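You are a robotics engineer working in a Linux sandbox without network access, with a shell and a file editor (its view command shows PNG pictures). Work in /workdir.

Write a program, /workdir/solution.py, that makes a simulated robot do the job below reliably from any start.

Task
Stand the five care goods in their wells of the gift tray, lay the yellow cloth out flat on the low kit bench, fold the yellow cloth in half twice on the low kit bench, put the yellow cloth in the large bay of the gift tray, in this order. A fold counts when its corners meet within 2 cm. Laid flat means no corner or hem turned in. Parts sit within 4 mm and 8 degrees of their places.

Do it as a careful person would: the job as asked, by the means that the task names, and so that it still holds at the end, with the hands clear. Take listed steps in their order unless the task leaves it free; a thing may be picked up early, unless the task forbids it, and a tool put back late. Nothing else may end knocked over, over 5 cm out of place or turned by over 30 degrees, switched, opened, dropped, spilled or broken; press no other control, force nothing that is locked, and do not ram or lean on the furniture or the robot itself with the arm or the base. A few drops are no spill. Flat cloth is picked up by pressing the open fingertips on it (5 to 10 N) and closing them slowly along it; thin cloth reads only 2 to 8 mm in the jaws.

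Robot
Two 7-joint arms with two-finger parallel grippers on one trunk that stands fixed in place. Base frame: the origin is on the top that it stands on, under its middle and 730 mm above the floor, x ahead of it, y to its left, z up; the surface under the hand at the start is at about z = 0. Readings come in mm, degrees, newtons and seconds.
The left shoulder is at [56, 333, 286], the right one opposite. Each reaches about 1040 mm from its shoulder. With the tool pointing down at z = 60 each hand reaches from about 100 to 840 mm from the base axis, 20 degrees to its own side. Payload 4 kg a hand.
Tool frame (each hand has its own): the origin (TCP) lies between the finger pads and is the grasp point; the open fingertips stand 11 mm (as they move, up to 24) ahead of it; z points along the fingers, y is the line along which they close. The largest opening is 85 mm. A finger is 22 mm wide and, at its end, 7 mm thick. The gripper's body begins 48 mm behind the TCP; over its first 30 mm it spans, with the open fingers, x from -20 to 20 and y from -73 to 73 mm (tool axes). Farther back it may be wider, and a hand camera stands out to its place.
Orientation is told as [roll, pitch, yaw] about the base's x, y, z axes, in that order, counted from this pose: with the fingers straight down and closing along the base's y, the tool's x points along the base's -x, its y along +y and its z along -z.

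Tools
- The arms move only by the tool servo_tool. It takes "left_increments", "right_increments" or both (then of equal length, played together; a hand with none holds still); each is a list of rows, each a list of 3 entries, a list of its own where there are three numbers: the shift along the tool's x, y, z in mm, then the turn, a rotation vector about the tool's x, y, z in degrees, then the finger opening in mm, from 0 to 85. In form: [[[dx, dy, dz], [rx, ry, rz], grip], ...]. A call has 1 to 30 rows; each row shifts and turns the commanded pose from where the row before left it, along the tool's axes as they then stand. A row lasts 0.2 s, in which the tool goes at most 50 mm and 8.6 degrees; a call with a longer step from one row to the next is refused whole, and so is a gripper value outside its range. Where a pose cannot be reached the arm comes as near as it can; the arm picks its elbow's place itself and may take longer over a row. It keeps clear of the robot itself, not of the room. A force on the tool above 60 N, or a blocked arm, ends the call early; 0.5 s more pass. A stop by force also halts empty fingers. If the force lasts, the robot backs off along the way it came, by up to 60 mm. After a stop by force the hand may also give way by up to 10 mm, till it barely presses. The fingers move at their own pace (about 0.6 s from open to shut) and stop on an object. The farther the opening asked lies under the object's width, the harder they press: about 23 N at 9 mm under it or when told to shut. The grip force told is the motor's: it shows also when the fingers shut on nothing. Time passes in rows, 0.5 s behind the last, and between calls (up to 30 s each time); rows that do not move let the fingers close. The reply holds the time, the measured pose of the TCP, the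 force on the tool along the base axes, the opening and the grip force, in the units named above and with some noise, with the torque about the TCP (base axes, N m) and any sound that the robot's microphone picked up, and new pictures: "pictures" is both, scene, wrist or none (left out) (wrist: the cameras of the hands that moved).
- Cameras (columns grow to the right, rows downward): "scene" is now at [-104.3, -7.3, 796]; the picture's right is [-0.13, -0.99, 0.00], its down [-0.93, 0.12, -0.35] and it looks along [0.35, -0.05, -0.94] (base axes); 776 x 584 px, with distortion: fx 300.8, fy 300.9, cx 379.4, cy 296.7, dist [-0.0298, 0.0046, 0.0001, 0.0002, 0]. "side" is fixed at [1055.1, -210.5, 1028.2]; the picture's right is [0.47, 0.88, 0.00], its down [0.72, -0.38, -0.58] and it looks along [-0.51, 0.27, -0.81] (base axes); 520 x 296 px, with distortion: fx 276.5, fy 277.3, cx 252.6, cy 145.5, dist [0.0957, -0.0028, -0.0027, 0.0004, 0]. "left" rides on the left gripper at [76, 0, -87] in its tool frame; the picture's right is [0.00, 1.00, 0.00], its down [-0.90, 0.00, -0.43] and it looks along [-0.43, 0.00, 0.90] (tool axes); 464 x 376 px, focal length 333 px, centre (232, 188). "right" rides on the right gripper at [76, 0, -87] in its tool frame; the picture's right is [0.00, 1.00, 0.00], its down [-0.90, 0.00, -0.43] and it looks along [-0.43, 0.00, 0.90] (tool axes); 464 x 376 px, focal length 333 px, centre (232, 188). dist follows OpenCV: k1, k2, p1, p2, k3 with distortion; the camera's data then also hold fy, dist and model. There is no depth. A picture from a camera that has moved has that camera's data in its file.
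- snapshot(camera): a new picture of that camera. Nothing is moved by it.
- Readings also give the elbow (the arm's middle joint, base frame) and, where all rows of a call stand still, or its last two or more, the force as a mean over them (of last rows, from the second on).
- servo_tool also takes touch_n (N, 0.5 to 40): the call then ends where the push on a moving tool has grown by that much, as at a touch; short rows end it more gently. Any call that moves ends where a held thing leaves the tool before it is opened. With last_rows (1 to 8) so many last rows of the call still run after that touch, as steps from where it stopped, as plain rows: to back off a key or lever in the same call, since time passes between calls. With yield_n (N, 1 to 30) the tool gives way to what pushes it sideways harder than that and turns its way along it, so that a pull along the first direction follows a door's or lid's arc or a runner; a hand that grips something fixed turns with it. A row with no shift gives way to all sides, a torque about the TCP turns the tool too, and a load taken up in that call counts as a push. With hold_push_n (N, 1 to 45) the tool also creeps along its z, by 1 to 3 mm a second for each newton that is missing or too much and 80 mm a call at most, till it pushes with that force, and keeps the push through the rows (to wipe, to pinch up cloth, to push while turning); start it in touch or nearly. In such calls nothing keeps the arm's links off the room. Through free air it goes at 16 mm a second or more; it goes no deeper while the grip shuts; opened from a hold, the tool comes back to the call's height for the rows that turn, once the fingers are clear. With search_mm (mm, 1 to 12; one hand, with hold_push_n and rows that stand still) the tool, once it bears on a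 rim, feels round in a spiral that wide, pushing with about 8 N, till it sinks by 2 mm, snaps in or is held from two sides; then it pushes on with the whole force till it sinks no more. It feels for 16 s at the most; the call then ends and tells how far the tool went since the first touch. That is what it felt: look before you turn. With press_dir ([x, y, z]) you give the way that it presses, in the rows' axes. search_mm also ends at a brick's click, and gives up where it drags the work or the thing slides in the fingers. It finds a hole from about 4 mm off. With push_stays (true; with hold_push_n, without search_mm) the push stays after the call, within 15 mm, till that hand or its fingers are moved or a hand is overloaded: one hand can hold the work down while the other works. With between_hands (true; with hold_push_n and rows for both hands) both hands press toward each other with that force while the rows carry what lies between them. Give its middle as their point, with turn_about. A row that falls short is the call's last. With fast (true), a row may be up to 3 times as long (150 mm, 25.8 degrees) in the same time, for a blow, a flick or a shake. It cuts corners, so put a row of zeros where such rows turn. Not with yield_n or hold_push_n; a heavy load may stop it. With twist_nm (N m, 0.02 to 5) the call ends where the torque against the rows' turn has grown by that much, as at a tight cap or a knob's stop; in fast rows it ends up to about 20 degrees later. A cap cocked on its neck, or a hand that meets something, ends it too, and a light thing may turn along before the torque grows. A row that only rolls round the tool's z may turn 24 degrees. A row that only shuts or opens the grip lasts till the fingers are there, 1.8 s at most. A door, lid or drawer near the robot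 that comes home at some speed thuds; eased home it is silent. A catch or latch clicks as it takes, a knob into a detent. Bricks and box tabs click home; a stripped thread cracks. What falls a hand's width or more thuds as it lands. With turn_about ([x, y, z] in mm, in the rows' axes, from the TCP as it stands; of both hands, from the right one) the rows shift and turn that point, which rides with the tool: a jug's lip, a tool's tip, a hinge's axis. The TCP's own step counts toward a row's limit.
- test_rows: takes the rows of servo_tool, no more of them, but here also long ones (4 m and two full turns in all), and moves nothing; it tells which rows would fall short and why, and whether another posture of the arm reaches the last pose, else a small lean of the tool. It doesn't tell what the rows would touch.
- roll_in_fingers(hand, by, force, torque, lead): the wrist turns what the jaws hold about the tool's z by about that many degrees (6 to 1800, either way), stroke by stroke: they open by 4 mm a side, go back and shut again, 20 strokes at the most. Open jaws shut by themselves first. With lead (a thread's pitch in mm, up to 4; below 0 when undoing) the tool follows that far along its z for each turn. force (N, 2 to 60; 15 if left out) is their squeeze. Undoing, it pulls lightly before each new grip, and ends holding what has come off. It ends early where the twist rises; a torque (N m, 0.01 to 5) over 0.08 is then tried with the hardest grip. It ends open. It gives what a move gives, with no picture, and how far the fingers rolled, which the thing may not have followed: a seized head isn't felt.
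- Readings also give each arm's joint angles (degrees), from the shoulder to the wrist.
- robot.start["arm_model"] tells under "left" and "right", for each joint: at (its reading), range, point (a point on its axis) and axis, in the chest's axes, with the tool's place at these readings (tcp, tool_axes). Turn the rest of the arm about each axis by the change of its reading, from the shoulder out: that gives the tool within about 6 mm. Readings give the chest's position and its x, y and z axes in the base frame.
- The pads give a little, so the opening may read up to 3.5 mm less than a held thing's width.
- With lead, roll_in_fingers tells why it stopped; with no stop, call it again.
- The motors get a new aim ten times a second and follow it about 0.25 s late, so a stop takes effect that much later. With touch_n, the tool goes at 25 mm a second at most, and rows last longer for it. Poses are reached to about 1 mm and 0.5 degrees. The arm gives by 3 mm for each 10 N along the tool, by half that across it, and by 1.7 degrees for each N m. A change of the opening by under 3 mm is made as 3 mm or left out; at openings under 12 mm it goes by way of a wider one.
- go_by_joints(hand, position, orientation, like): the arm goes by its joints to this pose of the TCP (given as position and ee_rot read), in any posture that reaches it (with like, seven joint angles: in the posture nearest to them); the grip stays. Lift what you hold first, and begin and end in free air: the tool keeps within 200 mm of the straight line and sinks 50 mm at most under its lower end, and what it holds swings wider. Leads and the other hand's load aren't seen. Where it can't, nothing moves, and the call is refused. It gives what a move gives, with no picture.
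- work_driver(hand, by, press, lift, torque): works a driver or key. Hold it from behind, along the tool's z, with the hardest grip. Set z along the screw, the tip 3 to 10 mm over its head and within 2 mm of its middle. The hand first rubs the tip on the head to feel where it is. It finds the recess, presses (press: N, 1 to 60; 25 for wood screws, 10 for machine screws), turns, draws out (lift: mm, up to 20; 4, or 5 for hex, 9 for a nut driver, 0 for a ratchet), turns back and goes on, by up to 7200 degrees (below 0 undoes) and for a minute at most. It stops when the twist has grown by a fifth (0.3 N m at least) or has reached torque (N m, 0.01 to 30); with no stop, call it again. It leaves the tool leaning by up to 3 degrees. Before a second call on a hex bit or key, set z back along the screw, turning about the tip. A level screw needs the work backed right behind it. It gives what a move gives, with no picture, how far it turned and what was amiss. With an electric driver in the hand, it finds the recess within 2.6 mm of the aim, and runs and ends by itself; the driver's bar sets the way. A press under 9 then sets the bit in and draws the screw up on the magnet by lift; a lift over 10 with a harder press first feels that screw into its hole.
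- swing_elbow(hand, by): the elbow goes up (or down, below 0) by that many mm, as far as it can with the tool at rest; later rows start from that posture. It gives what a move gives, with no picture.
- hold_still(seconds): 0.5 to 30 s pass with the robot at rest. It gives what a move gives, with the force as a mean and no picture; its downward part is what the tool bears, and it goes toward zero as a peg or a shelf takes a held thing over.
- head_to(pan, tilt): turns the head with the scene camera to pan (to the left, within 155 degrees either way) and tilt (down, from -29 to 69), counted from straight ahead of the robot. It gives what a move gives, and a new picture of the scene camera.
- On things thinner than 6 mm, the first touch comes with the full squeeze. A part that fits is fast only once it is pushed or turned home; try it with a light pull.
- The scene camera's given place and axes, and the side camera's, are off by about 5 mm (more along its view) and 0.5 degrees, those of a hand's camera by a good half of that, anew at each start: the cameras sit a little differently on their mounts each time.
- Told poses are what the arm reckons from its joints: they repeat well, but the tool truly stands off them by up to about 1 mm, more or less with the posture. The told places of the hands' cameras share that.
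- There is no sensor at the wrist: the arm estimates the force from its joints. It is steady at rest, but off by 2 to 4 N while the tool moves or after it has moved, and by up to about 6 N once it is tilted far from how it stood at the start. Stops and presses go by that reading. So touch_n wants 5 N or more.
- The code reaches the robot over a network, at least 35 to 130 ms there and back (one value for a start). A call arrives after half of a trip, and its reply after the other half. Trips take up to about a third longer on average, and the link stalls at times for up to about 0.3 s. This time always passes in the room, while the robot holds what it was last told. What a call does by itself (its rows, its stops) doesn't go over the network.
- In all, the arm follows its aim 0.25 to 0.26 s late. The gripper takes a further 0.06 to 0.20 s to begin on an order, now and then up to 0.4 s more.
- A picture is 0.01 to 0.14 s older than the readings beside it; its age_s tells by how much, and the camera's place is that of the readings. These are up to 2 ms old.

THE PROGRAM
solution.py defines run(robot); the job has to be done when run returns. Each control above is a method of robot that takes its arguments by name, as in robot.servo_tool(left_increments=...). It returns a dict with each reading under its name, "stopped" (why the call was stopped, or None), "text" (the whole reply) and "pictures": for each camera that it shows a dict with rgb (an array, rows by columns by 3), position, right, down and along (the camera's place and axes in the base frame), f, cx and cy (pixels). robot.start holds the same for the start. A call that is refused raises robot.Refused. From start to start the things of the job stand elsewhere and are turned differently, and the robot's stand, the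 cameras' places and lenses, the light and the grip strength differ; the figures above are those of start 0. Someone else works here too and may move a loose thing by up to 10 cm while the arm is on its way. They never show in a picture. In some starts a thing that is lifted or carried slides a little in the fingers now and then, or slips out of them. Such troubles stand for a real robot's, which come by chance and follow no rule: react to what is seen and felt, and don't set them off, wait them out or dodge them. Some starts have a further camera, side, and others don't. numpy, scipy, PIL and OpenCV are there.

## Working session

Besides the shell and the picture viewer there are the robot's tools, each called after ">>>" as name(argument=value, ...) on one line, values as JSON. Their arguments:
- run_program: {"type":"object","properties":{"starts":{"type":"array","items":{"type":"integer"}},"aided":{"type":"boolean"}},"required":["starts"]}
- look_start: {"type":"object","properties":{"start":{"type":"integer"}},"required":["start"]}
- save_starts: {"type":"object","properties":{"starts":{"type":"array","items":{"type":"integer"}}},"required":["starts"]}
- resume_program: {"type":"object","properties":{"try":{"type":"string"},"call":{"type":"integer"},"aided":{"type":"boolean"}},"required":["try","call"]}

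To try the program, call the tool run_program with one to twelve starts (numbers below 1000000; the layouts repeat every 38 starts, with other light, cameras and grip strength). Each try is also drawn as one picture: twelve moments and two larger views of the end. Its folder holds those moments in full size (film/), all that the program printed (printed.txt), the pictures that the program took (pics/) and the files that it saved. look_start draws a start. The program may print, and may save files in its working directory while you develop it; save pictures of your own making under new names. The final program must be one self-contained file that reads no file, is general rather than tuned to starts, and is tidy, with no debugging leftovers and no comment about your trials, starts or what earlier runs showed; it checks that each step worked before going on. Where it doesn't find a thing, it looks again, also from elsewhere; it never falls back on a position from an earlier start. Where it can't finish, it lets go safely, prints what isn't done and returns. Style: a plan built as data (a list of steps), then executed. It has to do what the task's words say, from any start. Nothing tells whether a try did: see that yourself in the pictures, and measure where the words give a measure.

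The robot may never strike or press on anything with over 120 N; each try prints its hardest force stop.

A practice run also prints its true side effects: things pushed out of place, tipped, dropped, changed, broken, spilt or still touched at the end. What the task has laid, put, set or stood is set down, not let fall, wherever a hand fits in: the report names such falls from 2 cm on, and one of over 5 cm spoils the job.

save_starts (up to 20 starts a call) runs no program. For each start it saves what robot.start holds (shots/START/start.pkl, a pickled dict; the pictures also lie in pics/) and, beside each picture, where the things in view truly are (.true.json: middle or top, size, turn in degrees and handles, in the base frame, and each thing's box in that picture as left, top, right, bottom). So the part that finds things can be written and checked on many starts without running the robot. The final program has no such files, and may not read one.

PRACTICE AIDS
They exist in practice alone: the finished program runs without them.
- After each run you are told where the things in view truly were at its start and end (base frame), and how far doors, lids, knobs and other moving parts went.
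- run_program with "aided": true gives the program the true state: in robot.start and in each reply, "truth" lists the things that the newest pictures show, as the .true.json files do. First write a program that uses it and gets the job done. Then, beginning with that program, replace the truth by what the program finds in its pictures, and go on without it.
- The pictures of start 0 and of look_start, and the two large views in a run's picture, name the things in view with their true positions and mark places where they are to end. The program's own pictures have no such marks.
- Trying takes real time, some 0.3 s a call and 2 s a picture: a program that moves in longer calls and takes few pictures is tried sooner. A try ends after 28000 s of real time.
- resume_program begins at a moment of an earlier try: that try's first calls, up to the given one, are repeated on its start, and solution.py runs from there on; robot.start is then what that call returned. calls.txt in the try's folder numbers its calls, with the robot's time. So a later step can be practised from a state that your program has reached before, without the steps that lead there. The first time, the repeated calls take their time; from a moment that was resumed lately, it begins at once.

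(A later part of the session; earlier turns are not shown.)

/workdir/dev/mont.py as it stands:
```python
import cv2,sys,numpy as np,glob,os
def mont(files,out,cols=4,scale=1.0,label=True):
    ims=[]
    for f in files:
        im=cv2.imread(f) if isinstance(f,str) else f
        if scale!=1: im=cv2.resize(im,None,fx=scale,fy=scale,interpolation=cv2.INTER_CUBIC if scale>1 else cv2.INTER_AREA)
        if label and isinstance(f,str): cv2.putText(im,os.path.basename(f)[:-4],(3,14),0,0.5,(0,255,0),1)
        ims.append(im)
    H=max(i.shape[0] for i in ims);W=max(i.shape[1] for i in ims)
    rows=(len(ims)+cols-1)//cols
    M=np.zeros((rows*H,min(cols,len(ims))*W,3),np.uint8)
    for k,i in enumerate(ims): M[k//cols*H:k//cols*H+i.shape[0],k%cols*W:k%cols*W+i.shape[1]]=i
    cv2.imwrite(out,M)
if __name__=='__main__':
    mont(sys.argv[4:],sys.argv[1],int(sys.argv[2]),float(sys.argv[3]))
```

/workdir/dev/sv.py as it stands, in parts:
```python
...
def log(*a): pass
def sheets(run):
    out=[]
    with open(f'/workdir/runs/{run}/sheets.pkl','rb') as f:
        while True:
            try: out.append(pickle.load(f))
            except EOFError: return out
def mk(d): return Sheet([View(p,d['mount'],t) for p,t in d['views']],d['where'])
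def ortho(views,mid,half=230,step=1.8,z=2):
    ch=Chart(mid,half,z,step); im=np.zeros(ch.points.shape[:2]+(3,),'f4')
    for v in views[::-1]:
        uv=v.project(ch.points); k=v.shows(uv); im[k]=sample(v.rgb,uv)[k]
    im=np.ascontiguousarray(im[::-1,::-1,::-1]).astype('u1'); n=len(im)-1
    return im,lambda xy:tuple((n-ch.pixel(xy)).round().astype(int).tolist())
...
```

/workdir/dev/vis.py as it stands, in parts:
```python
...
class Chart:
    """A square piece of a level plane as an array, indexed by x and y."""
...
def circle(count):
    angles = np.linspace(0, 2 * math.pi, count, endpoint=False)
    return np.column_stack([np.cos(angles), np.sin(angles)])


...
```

```bash
cd /workdir; cat dev/sv.py; for s in 3 17; do echo == $s; grep -n -i "60\|force" runs/017_start$s/trace.txt | grep -v "as much as" | grep -i "force" | cut -c1-400; done; cat runs/017_start0/log.txt | grep -v "   tip" | cut -c1-220
```

```text
import sys,glob,pickle,re,ast; sys.path.insert(0,'/workdir/dev')
exec(open('/workdir/solution.py').read())
from mont import mont
def log(*a): pass
def sheets(run):
    out=[]
    with open(f'/workdir/runs/{run}/sheets.pkl','rb') as f:
        while True:
            try: out.append(pickle.load(f))
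            except EOFError: return out
def mk(d): return Sheet([View(p,d['mount'],t) for p,t in d['views']],d['where'])
def ortho(views,mid,half=230,step=1.8,z=2):
    ch=Chart(mid,half,z,step); im=np.zeros(ch.points.shape[:2]+(3,),'f4')
    for v in views[::-1]:
        uv=v.project(ch.points); k=v.shows(uv); im[k]=sample(v.rgb,uv)[k]
    im=np.ascontiguousarray(im[::-1,::-1,::-1]).astype('u1'); n=len(im)-1
    return im,lambda xy:tuple((n-ch.pixel(xy)).round().astype(int).tolist())
def holds(run):
    out=[];cur=None
    for l in open(f'/workdir/runs/{run}/log.txt'):
        if l.startswith('  SEE'): out.append(None)
        if l.startswith(' HOLD'): cur=l
        if l.startswith('  plan') and 'None' not in l and cur and out: out[-1]=ast.literal_eval(re.search(r'\[\[.*\]\]',cur).group(0)); cur=None
    return out
def draw(run,step=1.8,sel=None):
    ims=[]; H=holds(run)
    for i,d in enumerate(sheets(run)):
        if sel and i not in sel: continue
        s=mk(d); im,px=ortho(s.views,s.middle if s.share>.04 else d['where'],step=step)
        if d['truth']:
            for k,c in enumerate(d['truth']['own_corners']): cv2.putText(im,str(k),tuple(np.add(px(np.array(c)),(-4,4)).tolist()),0,.4,(255,0,0),1)
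        for p in (H[i] if i<len(H) and H[i] else []): cv2.circle(im,px(np.array(p)),4,(0,0,255),1)
        cv2.putText(im,f"{run.split('start')[1]}.{i} {s.share:.2f}",(2,12),0,.45,(0,120,0),1); ims.append(im)
    return ims
if __name__=='__main__':
    from multiprocessing import Pool
    runs=[f'{sys.argv[1]}_start{s}' for s in sys.argv[2:]]
    R=Pool(2).map(draw,runs); n=min(max(map(len,R)),7)
    ims=[]
    for r in R: ims+=r+[0*r[0]]*(-len(r)%n)
    mont(ims,'/workdir/dev/a.png',n)
== 3
81:82 t228 |l [388,-179,126] [5,-2,82] F[1,2,-7] w84.8 q[45,56,-27,56,20,77,31]  ['left'] stopped in row 4 (right hand): the force on the tool passed its limit at 60 N (the reading
== 17
21:21 t63 |l [387,-179,165] [4,-2,80] F[1,2,1] w85.3 q[50,51,-15,54,10,80,37]  ['left'] stopped in row 5 (right hand): the force on the tool passed its limit at 60 N (the reading
tray [321.9, 371.0, 0.2] 44.9 0.9 [0.7, 0.3, 5.8, -0.2, -0.1, 0.2]
centre [390.0, -50.0] [247.5]
  SEE [646.9, 347.9]
SHEET 0.3 [648.8, 348.3] [177.0, 27.1, 32.4] ([[719, 419, 1], [616, 445, 1], [555, 298, 1], [738, 358, 5]], 0.29)
 HOLD 0.2 [[714.0, 352.0], [601.0, 333.0]] 254.0
  plan 0 None
 HOLD 0.1 [[714.0, 352.0], [640.0, 425.0]] 254.0
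  plan 0 None
 HOLD 0.1 [[714.0, 352.0]] 0
  plan 12.3 [['left'], 16, 0, 0]
  pinched t55/86 |l [716, 353, 26] [0, 0, -164] F[0, 0, 8] w1.3 g8 
  up t62/117 |l [139, -50, 443] [0, 0, -180] F[-2, -1, -1] w1.3 g7 
   hang ([[129, -53, 158], [70, -102, 63], [107, -19, 164], [150, -71, 424]], 0.17)
  laid t68/142 |l [583, -52, 30] [0, 0, 180] F[-2, 1, 1] w0.8 g8 
  SEE [390.0, -50.0]
SHEET 0.4 [386.9, -58.2] [150.8, 45.3, 37.9] ([[329, -53, 5], [233, -26, 1], [369, -28, 3], [589, -75, 1]], 0.45)
 HOLD 0.7 [[562.0, -75.0], [288.0, -90.0]] 275.1
  plan 13.8 [['left', 'right'], 183, 165, -90.0]
  pinched t98/206 |l [288, -91, 25] [0, 0, -177] F[-1, 0, 8] w0.0 g10 
  pinched t110/250 |r [563, -73, 26] [0, 0, -177] F[-1, 2, 7] w2.8 g2 
  MISSED t111/257 |l [297, -89, 69] [0, 0, -177] F[-2, -1, 1] w0.0 g10 |r [551, -78, 63] [0, 0, -177] F[3, 1, -1] w1.5 g23 
  SEE [386.9, -58.2]
SHEET 0.4 [392.0, -62.3] [164.7, 46.2, 25.4] ([[335, -50, 5], [243, -26, 1], [374, -29, 3], [575, -100, 9]], 0.44)
 HOLD 0.8 [[551.0, -103.0], [296.0, -93.0]] 255.3
  plan 14.1 [['left', 'right'], 178, 165, -90.0]
  pinched t148/341 |l [296, -94, 25] [0, 0, 178] F[1, 1, 7] w0.0 g2 
  pinched t159/379 |r [552, -102, 26] [0, 0, 178] F[1, 1, 8] w3.6 g7 
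  MISSED t160/385 |l [306, -94, 69] [0, 0, 178] F[-2, 1, 0] w0.0 g1 |r [539, -104, 65] [0, 0, 178] F[0, 0, -2] w2.4 g4 
  SEE [392.0, -62.3]
SHEET 0.4 [393.2, -64.7] [161.3, 47.6, 26.3] ([[338, -49, 2], [245, -21, 1], [375, -31, 4], [577, -91, 16]], 0.44)
 HOLD 0.8 [[554.0, -95.0], [295.0, -91.0]] 259.5
  plan 14.0 [['left', 'right'], 179, 165, -90.0]
  pinched t195/444 |l [295, -92, 25] [0, 0, 179] F[-3, 2, 9] w0.0 g7 
  pinched t207/476 |r [556, -94, 26] [0, 0, 179] F[2, 0, 8] w3.6 g8 
  MISSED t208/481 |l [305, -90, 70] [0, 0, 179] F[0, 3, 0] w0.0 g7 |r [542, -96, 63] [0, 0, 179] F[0, 1, -2] w2.4 g5 
  SEE [393.2, -64.7]
SHEET 0.4 [393.8, -68.1] [165.1, 45.8, 24.4] ([[339, -50, 2], [246, -30, 1], [374, -32, 4], [581, -84, 14]], 0.43)
 HOLD 5.9 [[269.0, -38.0]] 0
  plan 10.5 [['right'], 158, 105, 0]
  pinched t244/543 |r [269, -38, 25] [0, 0, 158] F[4, 0, 9] w0.0 g1 
  MISSED t246/546 |r [268, -39, 65] [0, 0, 158] F[1, 2, -1] w0.0 g0 
  SEE [393.8, -68.1]
SHEET 0.4 [392.7, -65.6] [158.2, 38.9, 38.0] ([[337, -54, 1], [243, -13, 1], [373, -31, 4], [581, -84, 14]], 0.44)
 HOLD 1.0 [[557.0, -88.0], [293.0, -85.0]] 264.4
  plan 14.0 [['left', 'right'], 179, 165, -90.0]
  pinched t280/609 |l [294, -87, 26] [0, 0, 179] F[-1, 2, 9] w1.3 g14 
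  pinched t291/654 |r [558, -86, 25] [0, 0, 180] F[2, 0, 8] w2.8 g9 
  up t296/674 |l [272, -19, 318] [0, 0, 165] F[-2, 1, 1] w0.8 g13 |r [508, -82, 316] [0, 0, 165] F[2, 2, 0] w2.8 g8 
  taut 264 264 279 t300/684 |l [255, -14, 318] [0, 0, 165] F[-1, -1, 0] w0.8 g12 |r [524, -86, 318] [0, 0, 165] F[2, 2, -1] w2.8 g8 
   hang ([[418, -83, 64], [197, -4, 236], [358, -47, 125], [548, -90, 305]], 0.21)
  laid t305/705 |l [290, 109, 29] [0, 0, 165] F[-1, -1, 2] w0.8 g13 |r [555, 39, 29] [0, 0, 165] F[2, -1, 0] w2.8 g8 
DONE False 310.5
```

```bash
cd /workdir; sed -n 78,84p runs/017_start3/trace.txt | cut -c1-330; echo; sed -n 17,24p runs/017_start17/trace.txt | cut -c1-330; grep -n "stopped in row" runs/017_start17/calls.txt | head; sed -n 20,26p runs/017_start17/calls.txt | cut -c1-300
```

```text
79 t224 |l [400,-223,28] [0,0,90] F[1,0,3] w1.9 q[49,64,-23,55,23,64,20] ['touch_n']  stopped in row 3 (left hand): the force on the tool changed by as much as was asked; the c
80 t226 |l [400,-222,26] [0,0,90] F[1,0,2] w38.4 q[49,64,-23,56,23,64,20] ['hold_push_n']  
81 t227 |l [400,-218,97] [0,-2,90] F[1,5,-14] w38.4 q[50,60,-24,51,21,74,21]   
82 t228 |l [388,-179,126] [5,-2,82] F[1,2,-7] w84.8 q[45,56,-27,56,20,77,31]  ['left'] stopped in row 4 (right hand): the force on the tool passed its limit at 60 N (the reading
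83 t233 |l [428,-5,329] [3,13,-142] F[2,1,3] w84.8 q[55,23,8,75,10,79,-88]  ['left'] 
84 t238 |l [410,-3,120] [0,0,70] F[0,2,2] w36.0 q[26,39,-29,94,22,53,47]   
85 t242 |r [416,-236,119] [0,0,-70] F[0,1,1] w36.4 q[13,24,-1,117,1,39,95]   

17 t57 |l [398,-232,29] [0,0,90] F[0,0,0] w2.0 q[55,64,-11,53,11,64,26]   
18 t59 |l [398,-232,25] [0,0,90] F[0,1,2] w2.0 q[55,64,-11,53,11,64,26] ['touch_n']  stopped in row 4 (left hand): the force on the tool changed by as much as was asked; the c
19 t60 |l [398,-231,23] [0,0,90] F[1,0,3] w38.1 q[54,64,-11,53,11,64,26] ['hold_push_n']  
20 t62 |l [391,-221,62] [2,-5,90] F[0,1,-3] w37.7 q[56,64,-11,46,10,76,26]   stopped in row 4 (left hand): the arm was blocked (hand on the other arm); the commanded p
21 t63 |l [387,-179,165] [4,-2,80] F[1,2,1] w85.3 q[50,51,-15,54,10,80,37]  ['left'] stopped in row 5 (right hand): the force on the tool passed its limit at 60 N (the reading
22 t68 |l [431,-18,307] [-1,13,-143] F[2,0,0] w85.3 q[63,28,21,72,3,80,-82]  ['left'] 
23 t73 |l [461,90,119] [0,0,78] F[0,0,-1] w34.3 q[21,35,-15,98,12,49,61]   
24 t76 |r [390,-230,119] [0,0,-102] F[-1,0,-1] w40.5 q[47,25,40,122,-24,42,87]   
20 61.9 s servo_tool
21 63.4 s servo_tool
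22 67.8 s servo_tool
23 72.8 s servo_tool
24 75.7 s servo_tool
25 77.1 s servo_tool
26 79.6 s servo_tool
```

```bash
cd /workdir; for s in 3 5 6 14 17 22 30; do echo == $s; cat runs/017_start$s/log.txt | grep -E "SHEET|pinched|taut|MISSED" | sed -E 's/\[0, 0, /[/; s/t[0-9]+\/[0-9]+ //' | cut -c1-130; done | head -150
```

```text
== 3
SHEET 0.2 [663.0, 419.1] [217.0, 22.4, 52.2] ([[725, 500, 1], [608, 488, 1], [572, 379, 13], [763, 394, 3]], 0.29)
  pinched |l [669, 515, 27] [92] F[-1, 0, 8] w1.6 g33 
SHEET 0.4 [445.1, -20.1] [120.0, 40.4, 27.0] ([[562, -46, 5], [497, -43, 1], [287, -17, 3], [456, -13, 12]], 0.38)
  pinched |r [312, -14, 25] [-179] F[0, 2, 8] w1.9 g24 
SHEET 0.4 [396.9, -12.4] [161.9, 34.7, 29.4] ([[416, -161, 2], [399, -100, 11], [398, 186, 8], [375, -56, 9]], 0.38)
  pinched |l [392, 160, 25] [82] F[2, 1, 6] w1.9 g41 
  pinched |r [338, -1, 43] [-22] F[1, 3, 1] w0.0 g33 
  MISSED |l [388, 150, 69] [82] F[2, 0, 1] w1.9 g41 |r [342, 10, 69] [0, 0, -22] F[0, 1, 0] w0.0 g33 
SHEET 0.4 [395.9, -10.9] [157.4, 33.3, 32.3] ([[418, -157, 2], [398, -96, 10], [397, 187, 5], [373, -48, 6]], 0.38)
  pinched |l [387, 129, 26] [-108] F[0, 0, 9] w2.9 g40 
  pinched |r [440, 8, 26] [0, 1, -157] F[1, 1, 8] w7.9 g6 
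  MISSED |l [390, 120, 66] [-108] F[2, -1, 1] w2.9 g41 |r [435, 14, 61] [0, 0, -157] F[1, 2, -1] w0.0 g33 stopped in row 3 (right 
SHEET 0.4 [400.3, -18.3] [184.7, 29.2, 37.7] ([[430, -151, 5], [404, -97, 12], [406, 172, 1], [374, -48, 5]], 0.36)
  pinched |l [427, -132, 28] [54] F[1, 1, 7] w1.9 g26 
SHEET 0.3 [397.2, -108.2] [171.2, 60.0, 39.7] ([[427, -249, 2], [430, -86, 1], [400, 93, 1], [394, -107, 1]], 0.35)
  pinched |l [412, -5, 27] [70] F[0, 1, 10] w6.0 g26 
  pinched |r [418, -234, 26] [1, 0, -70] F[2, 2, 8] w2.4 g14 
  taut 231 254 264 |l [494, 63, 327] [23] F[-3, -4, 1] w1.9 g41 |r [308, -124, 328] [0, 0, -116] F[2, 5, -2] w2.4 g13 
== 5
SHEET 0.3 [677.9, 329.9] [183.8, 13.8, 56.7] ([[759, 429, 1], [618, 421, 1], [557, 255, 2], [739, 310, 1]], 0.37)
  pinched |l [682, 248, 25] [1, 0, -99] F[0, 1, 8] w2.0 g21 
SHEET 0.3 [397.1, -91.2] [287.8, 137.9, 37.0] ([[440, 48, 4], [385, 41, 3], [403, -213, 1], [365, -136, 2]], 0.34)
  pinched |l [358, -74, 25] [1, 0, -178] F[-2, 1, 9] w2.4 g3 
  pinched |r [366, -230, 26] [-140] F[-1, 0, 10] w2.4 g12 
  taut 159 157 166 |l [410, 53, 337] [178] F[0, -1, 0] w3.2 g6 |r [410, -113, 337] [0, 0, -143] F[0, 2, -1] w2.4 g12 stopped in ro
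SHEET 0.7 [378.6, -21.5] [88.6, 105.7, 40.4] ([[564, 11, 5], [352, 64, 1], [231, -90, 1], [371, -93, 3]], 0.7)
  pinched |l [409, 92, 26] [-122] F[-2, 3, 8] w2.0 g22 
  pinched |r [542, 7, 25] [-170] F[-1, 0, 7] w2.0 g15 
  taut 158 159 149 |l [346, 8, 336] [-119] F[2, 0, 0] w2.0 g22 |r [475, -66, 337] [0, 0, -166] F[-2, 2, 0] w2.0 g15 stopped in row
SHEET 0.8 [387.7, -11.1] [50.3, 34.8, 32.3] ([[568, 67, 2], [365, 73, 1], [232, -76, 1], [434, -177, 16]], 0.81)
  pinched |l [547, 57, 25] [-162] F[-1, 2, 8] w2.0 g27 
  pinched |r [431, -159, 25] [-75] F[2, -1, 8] w0.0 g10 
  MISSED |l [541, 49, 69] [-162] F[0, 2, -1] w2.0 g26 |r [434, -151, 65] [0, 0, -75] F[0, 0, -1] w0.0 g10 
SHEET 0.8 [385.1, -14.4] [91.2, 33.9, 36.3] ([[571, 54, 5], [365, 73, 1], [231, -79, 1], [448, -160, 11]], 0.8)
  pinched |l [535, 44, 25] [32] F[-1, 3, 8] w2.4 g7 
  pinched |r [299, -104, 25] [-148] F[1, -2, 8] w2.0 g25 
  taut 278 278 292 |l [372, 111, 318] [105] F[0, 0, -1] w2.4 g6 |r [447, -171, 317] [0, 0, -75] F[1, 2, 0] w2.0 g25 
SHEET 0.6 [357.2, -61.9] [123.3, 52.1, 63.7] ([[227, 111, 9], [458, 2, 1], [412, -244, 12], [410, -84, 13]], 0.62)
  pinched |l [239, 89, 24] [126] F[-3, 0, 8] w2.4 g8 
  pinched |r [421, -158, 25] [126] F[2, 0, 9] w2.0 g22 
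  taut 307 307 322 |l [368, 126, 318] [105] F[1, 1, -2] w2.4 g8 |r [452, -185, 318] [0, 0, 105] F[1, 0, 0] w2.0 g21 
== 6
SHEET 0.2 [644.6, 312.2] [192.5, 27.3, 29.1] ([[719, 371, 5], [583, 370, 1], [580, 312, 31], [718, 260, 5]], 0.22)
  pinched |l [590, 272, 28] [-131] F[-2, -1, 8] w0.0 g2 
  MISSED |l [589, 272, 65] [-131] F[-1, -1, 0] w0.0 g0 stopped in row 3 (left hand): the held thing left the tool; 
SHEET 0.2 [655.2, 303.9] [178.3, 40.4, 29.1] ([[720, 373, 3], [585, 370, 1], [591, 298, 25], [742, 264, 4]], 0.24)
  pinched |l [665, 383, 27] [95] F[-2, -2, 7] w1.4 g31 
SHEET 0.4 [433.4, -43.5] [1538.3, 1368.5, 46.3] ([[592, -100, 1], [425, -3, 1], [269, -45, 9], [428, -79, 6]], 0.41)
  pinched |l [346, -86, 25] [-173] F[0, -1, 8] w1.4 g36 
  pinched |r [593, -55, 26] [-174] F[2, 0, 8] w2.9 g12 
  taut 247 247 261 |l [288, 16, 318] [150] F[-1, -2, -1] w1.4 g36 |r [514, -115, 318] [0, 0, 150] F[2, 2, 1] w2.9 g11 
SHEET 0.4 [429.9, 30.4] [153.6, 89.2, 43.2] ([[546, -34, 2], [401, -63, 1], [274, 105, 1], [410, 62, 15]], 0.39)
  pinched |l [301, 99, 25] [167] F[-1, -1, 8] w2.2 g42 
  pinched |r [416, -42, 25] [-124] F[1, 2, 8] w0.0 g15 
  MISSED |l [307, 91, 70] [166] F[-2, -1, 0] w2.2 g40 |r [408, -37, 66] [0, 0, -124] F[1, 1, 0] w0.0 g16 
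SHEET 0.4 [433.1, 24.7] [159.4, 64.1, 45.9] ([[535, -40, 4], [393, -69, 1], [278, 102, 10], [405, 57, 13]], 0.38)
  pinched |l [565, -22, 26] [151] F[-2, -1, 8] w3.2 g30 
  pinched |r [409, -47, 26] [-123] F[0, 2, 8] w1.4 g24 
  taut 159 254 172 |l [460, 11, 327] [-174] F[-2, -4, 0] w3.2 g30 |r [339, -112, 326] [0, 0, -87] F[4, 4, 1] w1.4 g24 stopped in r
SHEET 0.7 [414.3, -70.8] [76.9, 9.2, 8.4] ([[549, -118, 2], [442, -237, 1], [239, -41, 1], [372, 28, 7]], 0.67)
  pinched |l [264, -44, 25] [177] F[-1, -2, 8] w2.2 g34 
  pinched |r [443, -209, 25] [-89] F[0, 1, 8] w0.0 g22 
  MISSED |l [271, -49, 69] [176] F[-1, -1, -1] w2.2 g34 |r [435, -203, 66] [0, 0, -89] F[2, 2, 0] w0.0 g22 
== 14
SHEET 0.3 [636.8, 349.7] [171.4, 72.6, 51.0] ([[701, 450, 3], [584, 419, 1], [522, 288, 1], [747, 353, 3]], 0.35)
  pinched |l [725, 352, 25] [-175] F[-1, -2, 9] w1.5 g30 
SHEET 0.5 [416.7, -39.5] [156.6, 54.6, 38.7] ([[372, -40, 1], [244, 2, 1], [412, -62, 1], [609, -23, 1]], 0.54)
  pinched |l [305, -60, 25] [-174] F[0, 1, 10] w0.0 g2 
  pinched |r [585, -27, 26] [-174] F[0, -2, 8] w2.9 g4 
  MISSED |l [314, -58, 69] [-174] F[0, 0, -1] w0.0 g0 |r [572, -29, 64] [0, 0, -174] F[-1, 1, 0] w2.1 g37 
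SHEET 0.5 [414.7, -37.4] [151.4, 52.8, 36.7] ([[374, -40, 1], [247, -5, 1], [417, -62, 1], [594, -5, 1]], 0.51)
  pinched |l [297, -47, 25] [-176] F[0, 1, 10] w1.5 g35 
  pinched |r [568, -26, 25] [-176] F[-2, -1, 7] w3.2 g6 
  taut 271 271 286 |l [262, -2, 317] [165] F[2, 0, 1] w1.5 g33 |r [538, -76, 318] [0, 0, 165] F[-2, 1, -1] w2.1 g37 
SHEET 0.4 [356.4, -123.4] [143.4, 57.2, 25.5] ([[412, -182, 1], [213, -28, 2], [344, -116, 2], [546, -163, 1]], 0.43)
  pinched |l [240, -96, 25] [162] F[0, 1, 7] w1.5 g36 
  pinched |r [512, -180, 26] [162] F[-3, 1, 10] w2.5 g18 
  taut 284 284 300 |l [255, -2, 318] [165] F[2, 0, -1] w1.5 g36 |r [545, -79, 318] [0, 0, 165] F[-1, 0, -1] w2.5 g18 
SHEET 0.4 [372.4, -121.0] [147.8, 43.1, 27.8] ([[437, -140, 2], [222, -28, 2], [367, -127, 1], [548, -158, 15]], 0.4)
  pinched |r [240, -42, 25] [140] F[-1, 0, 7] w1.5 g28 
SHEET 0.6 [397.6, -29.7] [141.9, 86.7, 48.2] ([[423, -78, 1], [412, 170, 1], [370, -35, 1], [442, -210, 14]], 0.6)
  pinched |l [414, 142, 25] [94] F[0, 0, 6] w2.5 g8 
  pinched |r [438, -159, 25] [94] F[-3, 1, 8] w2.1 g37 
  taut 303 303 318 |l [359, 114, 318] [105] F[0, 0, 1] w2.1 g8 |r [442, -193, 317] [0, 0, 105] F[-1, 0, 2] w2.1 g37 
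== 17
SHEET 0.4 [624.6, 348.3] [179.0, 16.5, 54.6] ([[715, 446, 1], [596, 433, 1], [519, 257, 1], [715, 322, 2]], 0.37)
  pinched |l [541, 272, 25] [38] F[0, -1, 6] w2.0 g20 
SHEET 0.4 [405.2, -31.8] [27673.8, 27322.8, 63.6] ([[433, 151, 1], [352, 29, 10], [385, -254, 1], [434, -25, 3]], 0.41)
  pinched |l [461, 90, 25] [78] F[0, 0, 7] w2.4 g16 
  pinched |r [390, -229, 25] [-102] F[1, -2, 9] w4.4 g8 
  taut 327 327 343 |l [357, 126, 318] [105] F[0, -2, -1] w2.4 g17 |r [444, -206, 318] [0, 0, -75] F[0, 1, -1] w2.7 g4 
SHEET 0.6 [324.2, -38.1] [133.2, 54.6, 59.4] ([[247, 153, 4], [355, -5, 1], [318, -261, 3], [467, -32, 16]], 0.6)
  pinched |l [251, 125, 25] [98] F[-2, 0, 8] w2.0 g8 
  pinched |r [442, -37, 26] [-175] F[1, -2, 8] w2.0 g8 
  taut 251 245 249 |l [312, 48, 327] [94] F[2, -2, -2] w2.0 g8 |r [488, -127, 327] [0, 0, -180] F[-1, 1, -2] w2.4 g8 stopped in ro
SHEET 0.9 [410.8, -28.3] [42.4, 19.6, 12.2] ([[397, 171, 1], [251, -58, 18], [449, -163, 1], [607, -15, 14]], 0.84)
  pinched |l [400, 144, 25] [89] F[0, 0, 8] w2.0 g19 
  pinched |r [268, -32, 25] [-171] F[-1, 0, 7] w2.0 g15 
  taut 221 231 227 |l [370, 70, 327] [141] F[1, -2, -2] w2.0 g19 |r [428, -149, 327] [0, 0, -119] F[-1, 3, -2] w1.7 g15 stopped in
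SHEET 0.9 [395.6, -56.2] [42.4, 16.7, 15.4] ([[211, 34, 1], [335, -203, 16], [569, -168, 2], [489, 113, 8]], 0.89)
  pinched |l [478, 91, 25] [67] F[0, 0, 8] w2.0 g17 
  pinched |r [548, -157, 26] [-1, 0, 150] F[0, 2, 8] w2.4 g5 
  taut 261 260 258 |l [288, 26, 327] [111] F[3, -2, -1] w1.7 g17 |r [511, -103, 326] [0, 0, -165] F[-3, 0, -3] w2.4 g6 stopped in 
SHEET 0.9 [402.0, -26.4] [23.3, 13.4, 9.0] ([[209, -78, 1], [464, -199, 18], [597, 41, 3], [338, 158, 8]], 0.91)
  pinched |l [465, -182, 25] [109] F[0, 1, 8] w1.4 g22 
  pinched |r [231, -74, 25] [-167] F[-1, 0, 6] w0.0 g6 
  MISSED |l [454, -176, 70] [109] F[0, 0, -2] w1.4 g23 |r [239, -77, 66] [0, 0, -167] F[1, 0, -1] w0.0 g6 
== 22
SHEET 0.3 [663.5, 394.5] [180.5, 20.4, 63.1] ([[700, 495, 1], [602, 433, 1], [579, 312, 1], [767, 420, 2]], 0.32)
  pinched |l [745, 414, 26] [-161] F[0, 0, 8] w1.2 g22 
SHEET 0.4 [382.2, -45.6] [114.4, 77.4, 26.3] ([[333, -71, 2], [222, -83, 1], [326, -58, 1], [586, 11, 1]], 0.46)
  pinched |l [304, -109, 26] [1, 0, -155] F[2, 0, 8] w1.6 g25 
  pinched |r [544, 7, 25] [-155] F[0, 1, 8] w2.0 g33 
  taut 264 264 279 |l [256, -14, 318] [165] F[3, -1, 0] w1.6 g25 |r [525, -86, 318] [0, 0, 165] F[0, -1, 0] w2.0 g33 
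SHEET 0.4 [340.7, -173.9] [287.3, 40.4, 29.1] ([[394, -243, 1], [212, -71, 1], [290, -208, 1], [517, -278, 13]], 0.39)
  pinched |l [284, -88, 25] [138] F[-1, 0, 8] w1.6 g33 
  pinched |r [498, -276, 25] [-42] F[-1, -1, 8] w2.3 g6 
  taut 285 285 300 |l [315, 80, 318] [120] F[1, -1, 0] w1.6 g33 |r [465, -181, 318] [0, 0, -60] F[2, -1, 0] w2.3 g5 
SHEET 0.6 [336.0, -63.2] [133.4, 44.3, 46.6] ([[391, 2, 2], [221, 90, 2], [473, -15, 5], [365, -257, 16]], 0.57)
  pinched |l [260, 52, 26] [-112] F[-1, -1, 8] w2.0 g22 
  pinched |r [452, -24, 25] [-155] F[1, 0, 7] w2.0 g21 
  taut 205 204 203 |l [302, 1, 338] [-119] F[3, -2, 0] w2.0 g22 |r [478, -100, 336] [0, 0, -163] F[-1, 1, 0] w2.0 g22 stopped in r
SHEET 0.9 [379.1, -32.3] [25.0, 7.3, 11.3] ([[186, -94, 1], [331, 157, 1], [571, 39, 10], [450, -214, 17]], 0.92)
  pinched |l [338, 134, 26] [105] F[-1, -1, 8] w0.0 g5 
  pinched |r [210, -86, 25] [-163] F[0, 0, 8] w1.6 g28 
  MISSED |l [332, 125, 69] [104] F[2, 0, 0] w0.0 g5 |r [214, -79, 67] [0, 0, -163] F[1, -1, 0] w1.6 g28 
SHEET 0.9 [381.4, -26.0] [17.3, 8.2, 10.4] ([[184, -75, 1], [324, 161, 1], [576, 35, 5], [430, -213, 17]], 0.91)
  pinched |l [553, 27, 26] [18] F[-2, 1, 8] w2.0 g18 
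  pinched |r [430, -184, 25] [-76] F[0, 0, 9] w1.6 g21 
  taut 246 249 251 |l [479, 39, 326] [4] F[0, -4, 1] w2.0 g18 |r [302, -140, 327] [0, 0, -90] F[3, 1, -1] w1.2 g21 stopped in row 
== 30
SHEET 0.2 [684.5, 377.1] [189.8, 24.9, 65.6] ([[714, 469, 1], [629, 400, 1], [611, 295, 1], [769, 431, 3]], 0.31)
  pinched |l [757, 412, 25] [0, -1, 53] F[-1, 2, 8] w1.5 g23 
SHEET 0.5 [411.5, -24.8] [148.9, 65.0, 56.4] ([[345, -31, 2], [262, -92, 2], [366, -39, 2], [565, 102, 1]], 0.47)
  pinched |l [549, 59, 26] [-172] F[0, 0, 8] w3.0 g12 
  pinched |r [406, -124, 26] [-72] F[-1, -1, 8] w1.9 g13 
  taut 235 231 246 |l [498, 57, 326] [-179] F[0, 1, -1] w3.0 g11 |r [323, -117, 327] [0, 0, -78] F[0, 1, 1] w1.9 g13 
SHEET 0.6 [443.7, -67.0] [142.6, 46.6, 56.8] ([[411, 101, 1], [306, -170, 2], [385, -87, 5], [612, -10, 1]], 0.62)
  pinched |l [420, 76, 25] [109] F[1, 2, 8] w1.9 g22 
  pinched |r [329, -158, 25] [-155] F[-3, 0, 7] w0.0 g5 
  MISSED |l [414, 67, 70] [109] F[2, 2, -2] w1.9 g21 |r [331, -150, 66] [0, 0, -156] F[-1, 0, 0] w0.0 g5 
SHEET 0.6 [440.3, -67.9] [148.3, 66.8, 58.5] ([[410, 95, 6], [287, -159, 3], [386, -87, 5], [614, -10, 1]], 0.64)
  pinched |l [419, 68, 25] [109] F[1, 3, 8] w1.9 g23 
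  pinched |r [312, -149, 26] [-160] F[1, 0, 7] w1.9 g10 
  taut 244 246 245 |l [410, 92, 327] [135] F[1, 0, -1] w1.9 g23 |r [410, -153, 327] [0, 0, -134] F[-2, 1, 1] w1.5 g9 stopped in ro
SHEET 0.9 [400.7, -33.8] [102.9, 59.7, 47.2] ([[256, 118, 7], [317, -147, 1], [544, -173, 1], [511, 110, 1]], 0.86)
  pinched |l [519, 57, 25] [-178] F[1, 4, 8] w1.9 g11 
  pinched |r [527, -154, 26] [135] F[-2, 1, 9] w1.9 g21 
  taut 212 213 205 |l [321, 22, 337] [-120] F[2, 0, -2] w1.9 g11 |r [499, -80, 336] [0, 0, -167] F[-3, 2, 0] w1.9 g22 stopped in r
```

```bash
cd /workdir; ls -la --time-style=full-iso runs/017_start*/log.txt | awk '{print $7,$9}'; for s in 0 3 5 6 14 17 22 30; do tail -1 runs/017_start$s/log.txt; grep -oE "t[0-9]+/[0-9]+" runs/017_start$s/log.txt | tail -1; done | paste - - ; cd dev; export OMP_NUM_THREADS=1 OPENBLAS_NUM_THREADS=1; cat > t17.py <<'E'
from sv import *
ims=[]
for s in (0,3,5,6,14,17,22,30):
    d=sheets(f'017_start{s}')[0]; sh=mk(d); im,px=ortho(sh.views,sh.middle,half=150,step=0.8)
    for k,c in enumerate(d['truth']['own_corners']): cv2.circle(im,px(np.array(c)),3,(255,0,0),1); cv2.putText(im,str(k),tuple(np.add(px(np.array(c)),(4,4)).tolist()),0,.4,(255,0,0),1)
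    ims.append(im)
mont(ims,'a.png',4)
E
python3 t17.py
```

```text
01:22:52.338557476 runs/017_start0/log.txt
01:27:07.278993063 runs/017_start14/log.txt
01:24:04.234560508 runs/017_start17/log.txt
01:24:43.266562154 runs/017_start22/log.txt
01:25:32.734564241 runs/017_start3/log.txt
01:24:50.002562438 runs/017_start30/log.txt
01:25:14.751605047 runs/017_start5/log.txt
01:25:05.432645772 runs/017_start6/log.txt
DONE False 310.5	t305/705
DONE False 283.8	t279/809
DONE False 324.0	t319/845
DONE False 284.4	t278/776
DONE False 335.0	t330/962
DONE False 309.5	t303/769
DONE False 329.9	t325/813
DONE False 320.0	t315/822
```

View /workdir/dev/a.png

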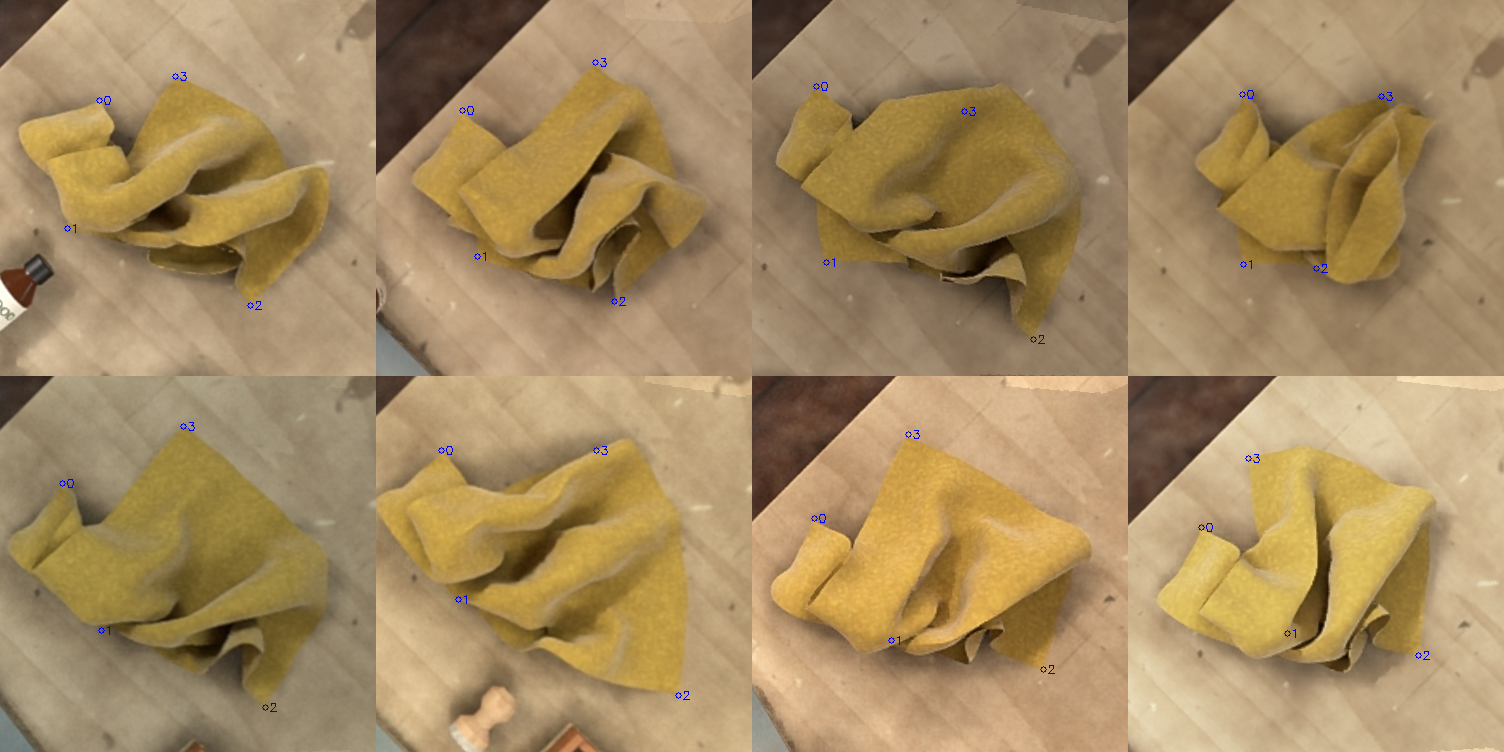

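```bash
cd /workdir
sed -n 1,140p dev/vis.py
```

```text
# ---------------------------------------------------------------- pictures

# Colours against the bench's: log brightness, log red/green, log green/blue; their spreads; how common they are.
COLOURS = {
    'red': ((-0.78, 0.58, 0.01), (0.35, 0.12, 0.07), 1), 'blue': ((-0.78, -0.47, -0.52), (0.35, 0.11, 0.09), 1),
    'wax': ((-0.24, 0.165, 0.205), (0.24, 0.04, 0.06), 1), 'beech': ((0.03, 0.078, 0.035), (0.25, 0.027, 0.032), 1),
    'felt': ((-0.12, -0.09, -0.135), (0.32, 0.025, 0.03), 0.3), 'glass': ((-1.18, 0.345, 0.22), (0.25, 0.12, 0.13), 1),
    'paper': ((0.11, -0.097, -0.115), (0.25, 0.025, 0.03), 1), 'black': ((-1.18, -0.117, -0.195), (0.35, 0.04, 0.05), 1),
    'label': ((0.27, 0.01, 0.33), (0.18, 0.04, 0.08), 1), 'metal': ((-0.33, -0.135, -0.17), (0.48, 0.045, 0.05), 0.5),
    'cloth': ((-0.16, 0.065, 0.5), (0.3, 0.04, 0.1), 6), 'rim': ((-0.37, 0.277, 0.14), (0.25, 0.045, 0.055), 3),
    'bench': ((-0.05, 0.0, 0.0), (0.27, 0.02, 0.03), 25), 'bay': ((0.16, -0.031, -0.01), (0.2, 0.02, 0.03), 6),
    'board': ((-0.16, -0.213, -0.203), (0.25, 0.027, 0.03), 10), 'insert': ((-0.83, 0.09, -0.055), (0.25, 0.04, 0.05), 2),
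    'floor': ((-1.03, 0.145, 0.055), (0.3, 0.06, 0.07), 10), 'other': ((-0.5, 0.05, 0.05), (0.8, 0.3, 0.3), 4)}


def sample(image, uv):
    flat = np.asarray(uv, np.float32).reshape(-1, 2)
    count = len(flat)
    flat = np.concatenate([flat, np.zeros((-count % 1024 or 1024, 2), np.float32)]).reshape(-1, 1024, 2)
    values = cv2.remap(image, flat, None, cv2.INTER_LINEAR)
    return values.reshape((-1,) + image.shape[2:])[:count].reshape(np.shape(uv)[:-1] + image.shape[2:])


class View:
    """A picture with its camera. mount is the camera's shift and turn off its told place."""

    def __init__(self, picture, mount=None, tool=None):
        self.rgb = np.asarray(picture['rgb'], np.float32)
        self.focal = np.array([picture['f'], picture.get('fy', picture['f'])])
        self.centre = np.array([picture['cx'], picture['cy']])
        self.dist = picture.get('dist', [0, 0])
        self.told = (np.array(picture['position'], float),
                     Rotation.from_matrix([picture['right'], picture['down'], picture['along']]).as_matrix())
        self.remount(np.zeros(6) if mount is None else mount)
        self.clear = np.zeros(self.rgb.shape[:2], np.uint8)
        self.clear[2:-2, 2:-2] = 1
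        self.fingers = self.finger_mask(*tool) if tool else 0 * self.clear
        self.clear[self.fingers > 0] = 0
        self.tone = np.sqrt(cv2.GaussianBlur(self.rgb, (0, 0), 0.7) / self.rgb.mean((0, 1)) + 0.05)

    def remount(self, mount):
        eye, axes = self.told
        self.eye, self.axes = eye + mount[:3] @ axes, turn(mount[3:]).T @ axes

    def finger_mask(self, p, R, width):
        tip, mask = tip_length(width), 0 * self.clear
        for side in (1, -1):
            rings = ((tip + 1.5, 12.5, -1.5, 9), (tip - 38, 13, -1.5, 13), (tip - 62, 16, -4, 26))
            points = [[x * half, side * (width / 2 + y), z] for z, half, *ys in rings for y in ys for x in (1, -1)]
            uv = self.project(p + np.array(points) @ R.T)
            cv2.fillConvexPoly(mask, cv2.convexHull(uv.round().astype(np.int32)), 1)
        return mask

    def tint(self):
        """Brightness and two colour ratios of each pixel, against those of the bench."""
        level = cv2.GaussianBlur(self.rgb, (0, 0), 0.9)
        c = np.log(level + 4) + 0.22 * (level / 255) ** 4
        tint = np.dstack([c[..., 1], c[..., 0] - c[..., 1], c[..., 1] - c[..., 2]])
        seen, grey = tint[self.clear > 0], tint[cv2.erode(self.fingers, np.ones((17, 17))) > 0]
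        bench = np.array([np.percentile(seen[:, 0], 75), 0.175, 0.255])
        if len(grey) > 500:
            bench[1:] = np.median(grey[grey[:, 0] <= np.median(grey[:, 0]), 1:], 0) + [0.07, 0.155]
        seen = seen[seen[:, 0] > np.percentile(seen[:, 0], 95) - 0.6]
        ticks = np.linspace(-0.6, 0.6, 121)
        counts = np.histogram2d(*(seen[:, 1:] - bench[1:]).T, bins=121, range=[[-0.605, 0.605]] * 2)[0] / len(seen)
        grid = np.stack(np.meshgrid(ticks, ticks, indexing='ij'), -1)
        usual = sum(np.exp(-0.5 * (((grid - COLOURS[c][0][1:]) / COLOURS[c][1][1:]) ** 2).sum(-1)) * share
                    for c, share in (('bench', 1), ('bay', 0.3), ('board', 0.6), ('cloth', 0.15), ('rim', 0.1)))
        fit = cv2.filter2D(counts, -1, np.log(1 + 30 * usual), borderType=cv2.BORDER_CONSTANT) - (grid ** 2).sum(-1) / 0.2 ** 2
        bench[1:] += grid[np.unravel_index(fit.argmax(), fit.shape)]
        alike = seen[np.linalg.norm(seen[:, 1:] - bench[1:], axis=1) < 0.04]
        if len(alike) > 0.04 * self.clear.size:
            bench = np.median(alike, 0)
        return tint - bench.astype(np.float32)

    def colours(self):
        """The chance of each of the known colours at each pixel."""
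        odds = [np.float32(share / np.prod(spread)) * (1 + (((self.tint - np.float32(mean)) / np.float32(spread)) ** 2).sum(-1) / 8) ** -5.5
                for mean, spread, share in COLOURS.values()]
        return np.array(odds) / sum(odds)

    def colour(self, name):
        return self.colours[list(COLOURS).index(name)] * self.clear

    def project(self, points):
        q = (points - self.eye) @ self.axes.T
        xy = q[..., :2] / np.maximum(q[..., 2:], 1.0)
        if self.dist[0]:
            r2 = np.minimum((xy ** 2).sum(-1, keepdims=True), 4.0)
            xy = xy * (1 + self.dist[0] * r2 + self.dist[1] * r2 ** 2)
        return self.centre + self.focal * xy

    def shows(self, uv):
        return sample(self.clear, uv) > 0

    def ground(self, uv, z):
        """Where the rays through these pixels of a hand camera meet the height z."""
        rays = np.column_stack([(uv - self.centre) / self.focal, np.ones(len(uv))]) @ self.axes
        return (self.eye + rays * ((z - self.eye[2]) / rays[:, 2:]))[:, :2]

    def edges(self, uv, normal, reach):
        """How far along each normal the clearest edge lies, in pixels, and its strength.

        Over a long reach the whole outline is shifted as one."""
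        steps = np.arange(-reach - 1, reach + 1.01, 0.5)
        line = uv[:, None] + steps[:, None] * normal[:, None]
        side = normal[:, None, ::-1] * [1, -1]
        tone = (sample(self.tone, line) + sample(self.tone, line + side) + sample(self.tone, line - side)) / 3
        change = tone[:, 2:] - tone[:, :-2]
        grey = change.mean(-1)
        slope = np.sqrt(grey ** 2 + 6 * ((change - grey[..., None]) ** 2).sum(-1))
        n = np.arange(len(uv))
        if reach > 4:
            grid = np.mgrid[-reach:reach + 1, -reach:reach + 1].reshape(2, -1).T
            shifts = grid[np.linalg.norm(grid, axis=1) <= reach] @ normal.T
            under = slope[n, np.rint(2 * (shifts + reach) + 1).astype(int)]
            best = np.sqrt(under).sum(1).argmax()
            return shifts[best], under[best]
        peak = (slope[:, 1:-1] >= slope[:, :-2]) & (slope[:, 1:-1] >= slope[:, 2:])
        worth = peak * np.sqrt(slope[:, 1:-1]) * np.exp(-0.5 * (steps[2:-2] / reach) ** 2)
        best = worth.argmax(1) + 1
        a, b, c = slope[n, best - 1], slope[n, best], slope[n, best + 1]
        shift = steps[best + 1] + 0.25 * np.clip((a - c) / np.minimum(a - 2 * b + c, -1e-9), -1, 1)
        return shift, b * peak.any(1)


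class Chart:
    """A square piece of a level plane as an array, indexed by x and y."""

    def __init__(self, middle, half, z, step):
        ticks = np.arange(-half, half + 0.1, step)
        self.step, self.origin = step, np.asarray(middle[:2], float) - half
        self.points = np.stack(np.meshgrid(ticks + middle[0], ticks + middle[1], [z], indexing='ij'), -1)[:, :, 0]

    def paint(self, views, layer):
        """The mean over the views of layer(view), and how many of them show each point."""
```

```bash
cd /workdir; sed -n 140,185p dev/vis.py; grep -n "def largest_patch" -A8 dev/*.py | head -12; grep -n "def tip_length" -A4 dev/*.py; cd dev; export OMP_NUM_THREADS=1 OPENBLAS_NUM_THREADS=1; cat > t18.py <<'E'
from sv import *
import time
def relief(views,chart,levels,win=5):
    n=chart.points.shape[0]; o=chart.origin; st=chart.step
    grain=[]
    for v in views:
        g=np.log(v.rgb[...,:2].sum(-1)+8); g=cv2.GaussianBlur(g,(0,0),0.8)-cv2.GaussianBlur(g,(0,0),3)
        g=g/np.sqrt(cv2.GaussianBlur(g*g,(0,0),3)+0.004**2)*v.clear
        grain.append(g.astype('f4'))
    S=[]
    for z in levels:
        W=[]
        for v,g in zip(views,grain):
            K=np.array([[v.focal[0],0,v.centre[0]],[0,v.focal[1],v.centre[1]],[0,0,1]])
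            H=K@v.axes@np.array([[0,st,o[0]-v.eye[0]],[st,0,o[1]-v.eye[1]],[0,0,z-v.eye[2]]])
            W.append(cv2.warpPerspective(g,H,(n,n),flags=cv2.INTER_LINEAR|cv2.WARP_INVERSE_MAP))
        tot=sum(W); sq=sum(w*w for w in W)
        S.append(cv2.GaussianBlur(tot*tot-sq,(0,0),win)/(cv2.GaussianBlur(sq,(0,0),win)*(len(W)-1)+0.05))
    S=np.array(S); k=S[1:-1].argmax(0)+1
    a,b,c=(np.take_along_axis(S,(k+d)[None],0)[0] for d in (-1,0,1))
    return np.interp(k+np.clip(0.5*(a-c)/np.minimum(a-2*b+c,-1e-6),-1,1),np.arange(len(levels)),levels),b
if __name__=='__main__':
  ims=[];hs=[];qs=[]
  for s,i in ((17,5),(22,5),(22,2),(14,0)):
    d=sheets(f'017_start{s}')[i]; sh=mk(d); im,px=ortho(sh.views,sh.middle,half=225,step=1.2)
    t=time.time(); h,q=relief(sh.views,Chart(sh.middle,225,0,1.2),np.arange(-6,45,1.5),4); print(time.time()-t,np.median(q),[v.eye.round() for v in sh.views])
    hm=cv2.applyColorMap(np.clip((h+4)*10,0,255).astype('u1'),cv2.COLORMAP_TURBO); hm[q<0.25]//=3
    ims.append(im);hs.append(np.ascontiguousarray(hm[::-1,::-1]))
  mont(ims+hs,'a.png',4)
E
python3 t18.py
```

```text
        """The mean over the views of layer(view), and how many of them show each point."""
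        total, shown = 0, 0
        for view in views:
            uv = view.project(self.points)
            seen = view.shows(uv).astype(np.float32)
            total, shown = total + seen * sample(layer(view), uv), shown + seen
        return total / np.maximum(shown, 1), shown

    def place(self, contour):
        return self.origin + self.step * np.reshape(contour, (-1, 2))[:, ::-1]

    def pixel(self, xy):
        return ((np.asarray(xy)[..., :2] - self.origin) / self.step)[..., ::-1]


def largest_patch(mask):
    contours = cv2.findContours(mask.astype(np.uint8), cv2.RETR_EXTERNAL, cv2.CHAIN_APPROX_NONE)[0]
    return max(contours, key=cv2.contourArea) if contours else None


def tip_length(width):
    return float(np.interp(width, [0, 30, 45, 60, 85], [24, 23.5, 22, 19, 11]))


def fit_edges(shape, p, R, views, freedom, reaches, mount=None, above=-99):
    """Moves a shape's pose until its outline lies on the edges in the pictures.

    freedom: expected error of the shift (base axes) and of the turn; with mount, the camera's too.
    Returns the pose and the share of the outline that has an edge on it."""
    p, moved, support = np.array(p, float), np.zeros(12), 0.0
    sigma = np.concatenate([freedom, [3, 3, 3, 0.4, 0.4, 0.12] if mount is not None else [1e-4] * 6])
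    for reach in reaches:
        slopes, shifts, strengths = [], [], []
        for view in views:
            points, tangents = shape.outline((view.eye - p) @ R)
            points, tangents = points @ R.T, tangents @ R.T
            uv = view.project(p + points)
            along = view.project(p + points + 0.1 * tangents) - uv
            normal = along[:, ::-1] * [1, -1] / (np.linalg.norm(along, axis=1, keepdims=True) + 1e-9)
            seen = view.shows(uv + (reach + 1) * normal) & view.shows(uv - (reach + 1) * normal) & (p[2] + points[:, 2] > above)
            if not seen.any():
                continue
            points, uv, normal = points[seen], uv[seen], normal[seen]
            shift, strength = view.edges(uv, normal, reach)
            q = (p + points - view.eye) @ view.axes.T
            g = np.column_stack([normal, -(normal * q[:, :2]).sum(1) / q[:, 2]]) * view.focal[0] / q[:, 2:]
dev/vis.py:155:def largest_patch(mask):
dev/vis.py-156-    contours = cv2.findContours(mask.astype(np.uint8), cv2.RETR_EXTERNAL, cv2.CHAIN_APPROX_NONE)[0]
dev/vis.py-157-    return max(contours, key=cv2.contourArea) if contours else None
dev/vis.py-158-
dev/vis.py-159-
dev/vis.py-160-def tip_length(width):
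dev/vis.py-161-    return float(np.interp(width, [0, 30, 45, 60, 85], [24, 23.5, 22, 19, 11]))
dev/vis.py-162-
dev/vis.py-163-
dev/vis.py:160:def tip_length(width):
dev/vis.py-161-    return float(np.interp(width, [0, 30, 45, 60, 85], [24, 23.5, 22, 19, 11]))
dev/vis.py-162-
dev/vis.py-163-
dev/vis.py-164-def fit_edges(shape, p, R, views, freedom, reaches, mount=None, above=-99):
0.15624427795410156 0.67546934 [array([ 337., -109.,  408.]), array([474.,  15., 409.])]
0.15028762817382812 0.6980748 [array([ 312., -100.,  408.]), array([457.,  23., 407.])]
0.15024399757385254 0.47294584 [array([468.,   4., 409.]), array([ 323., -118.,  407.])]
0.12811613082885742 0.6111849 [array([636., 444., 408.]), array([645., 255., 409.])]
```

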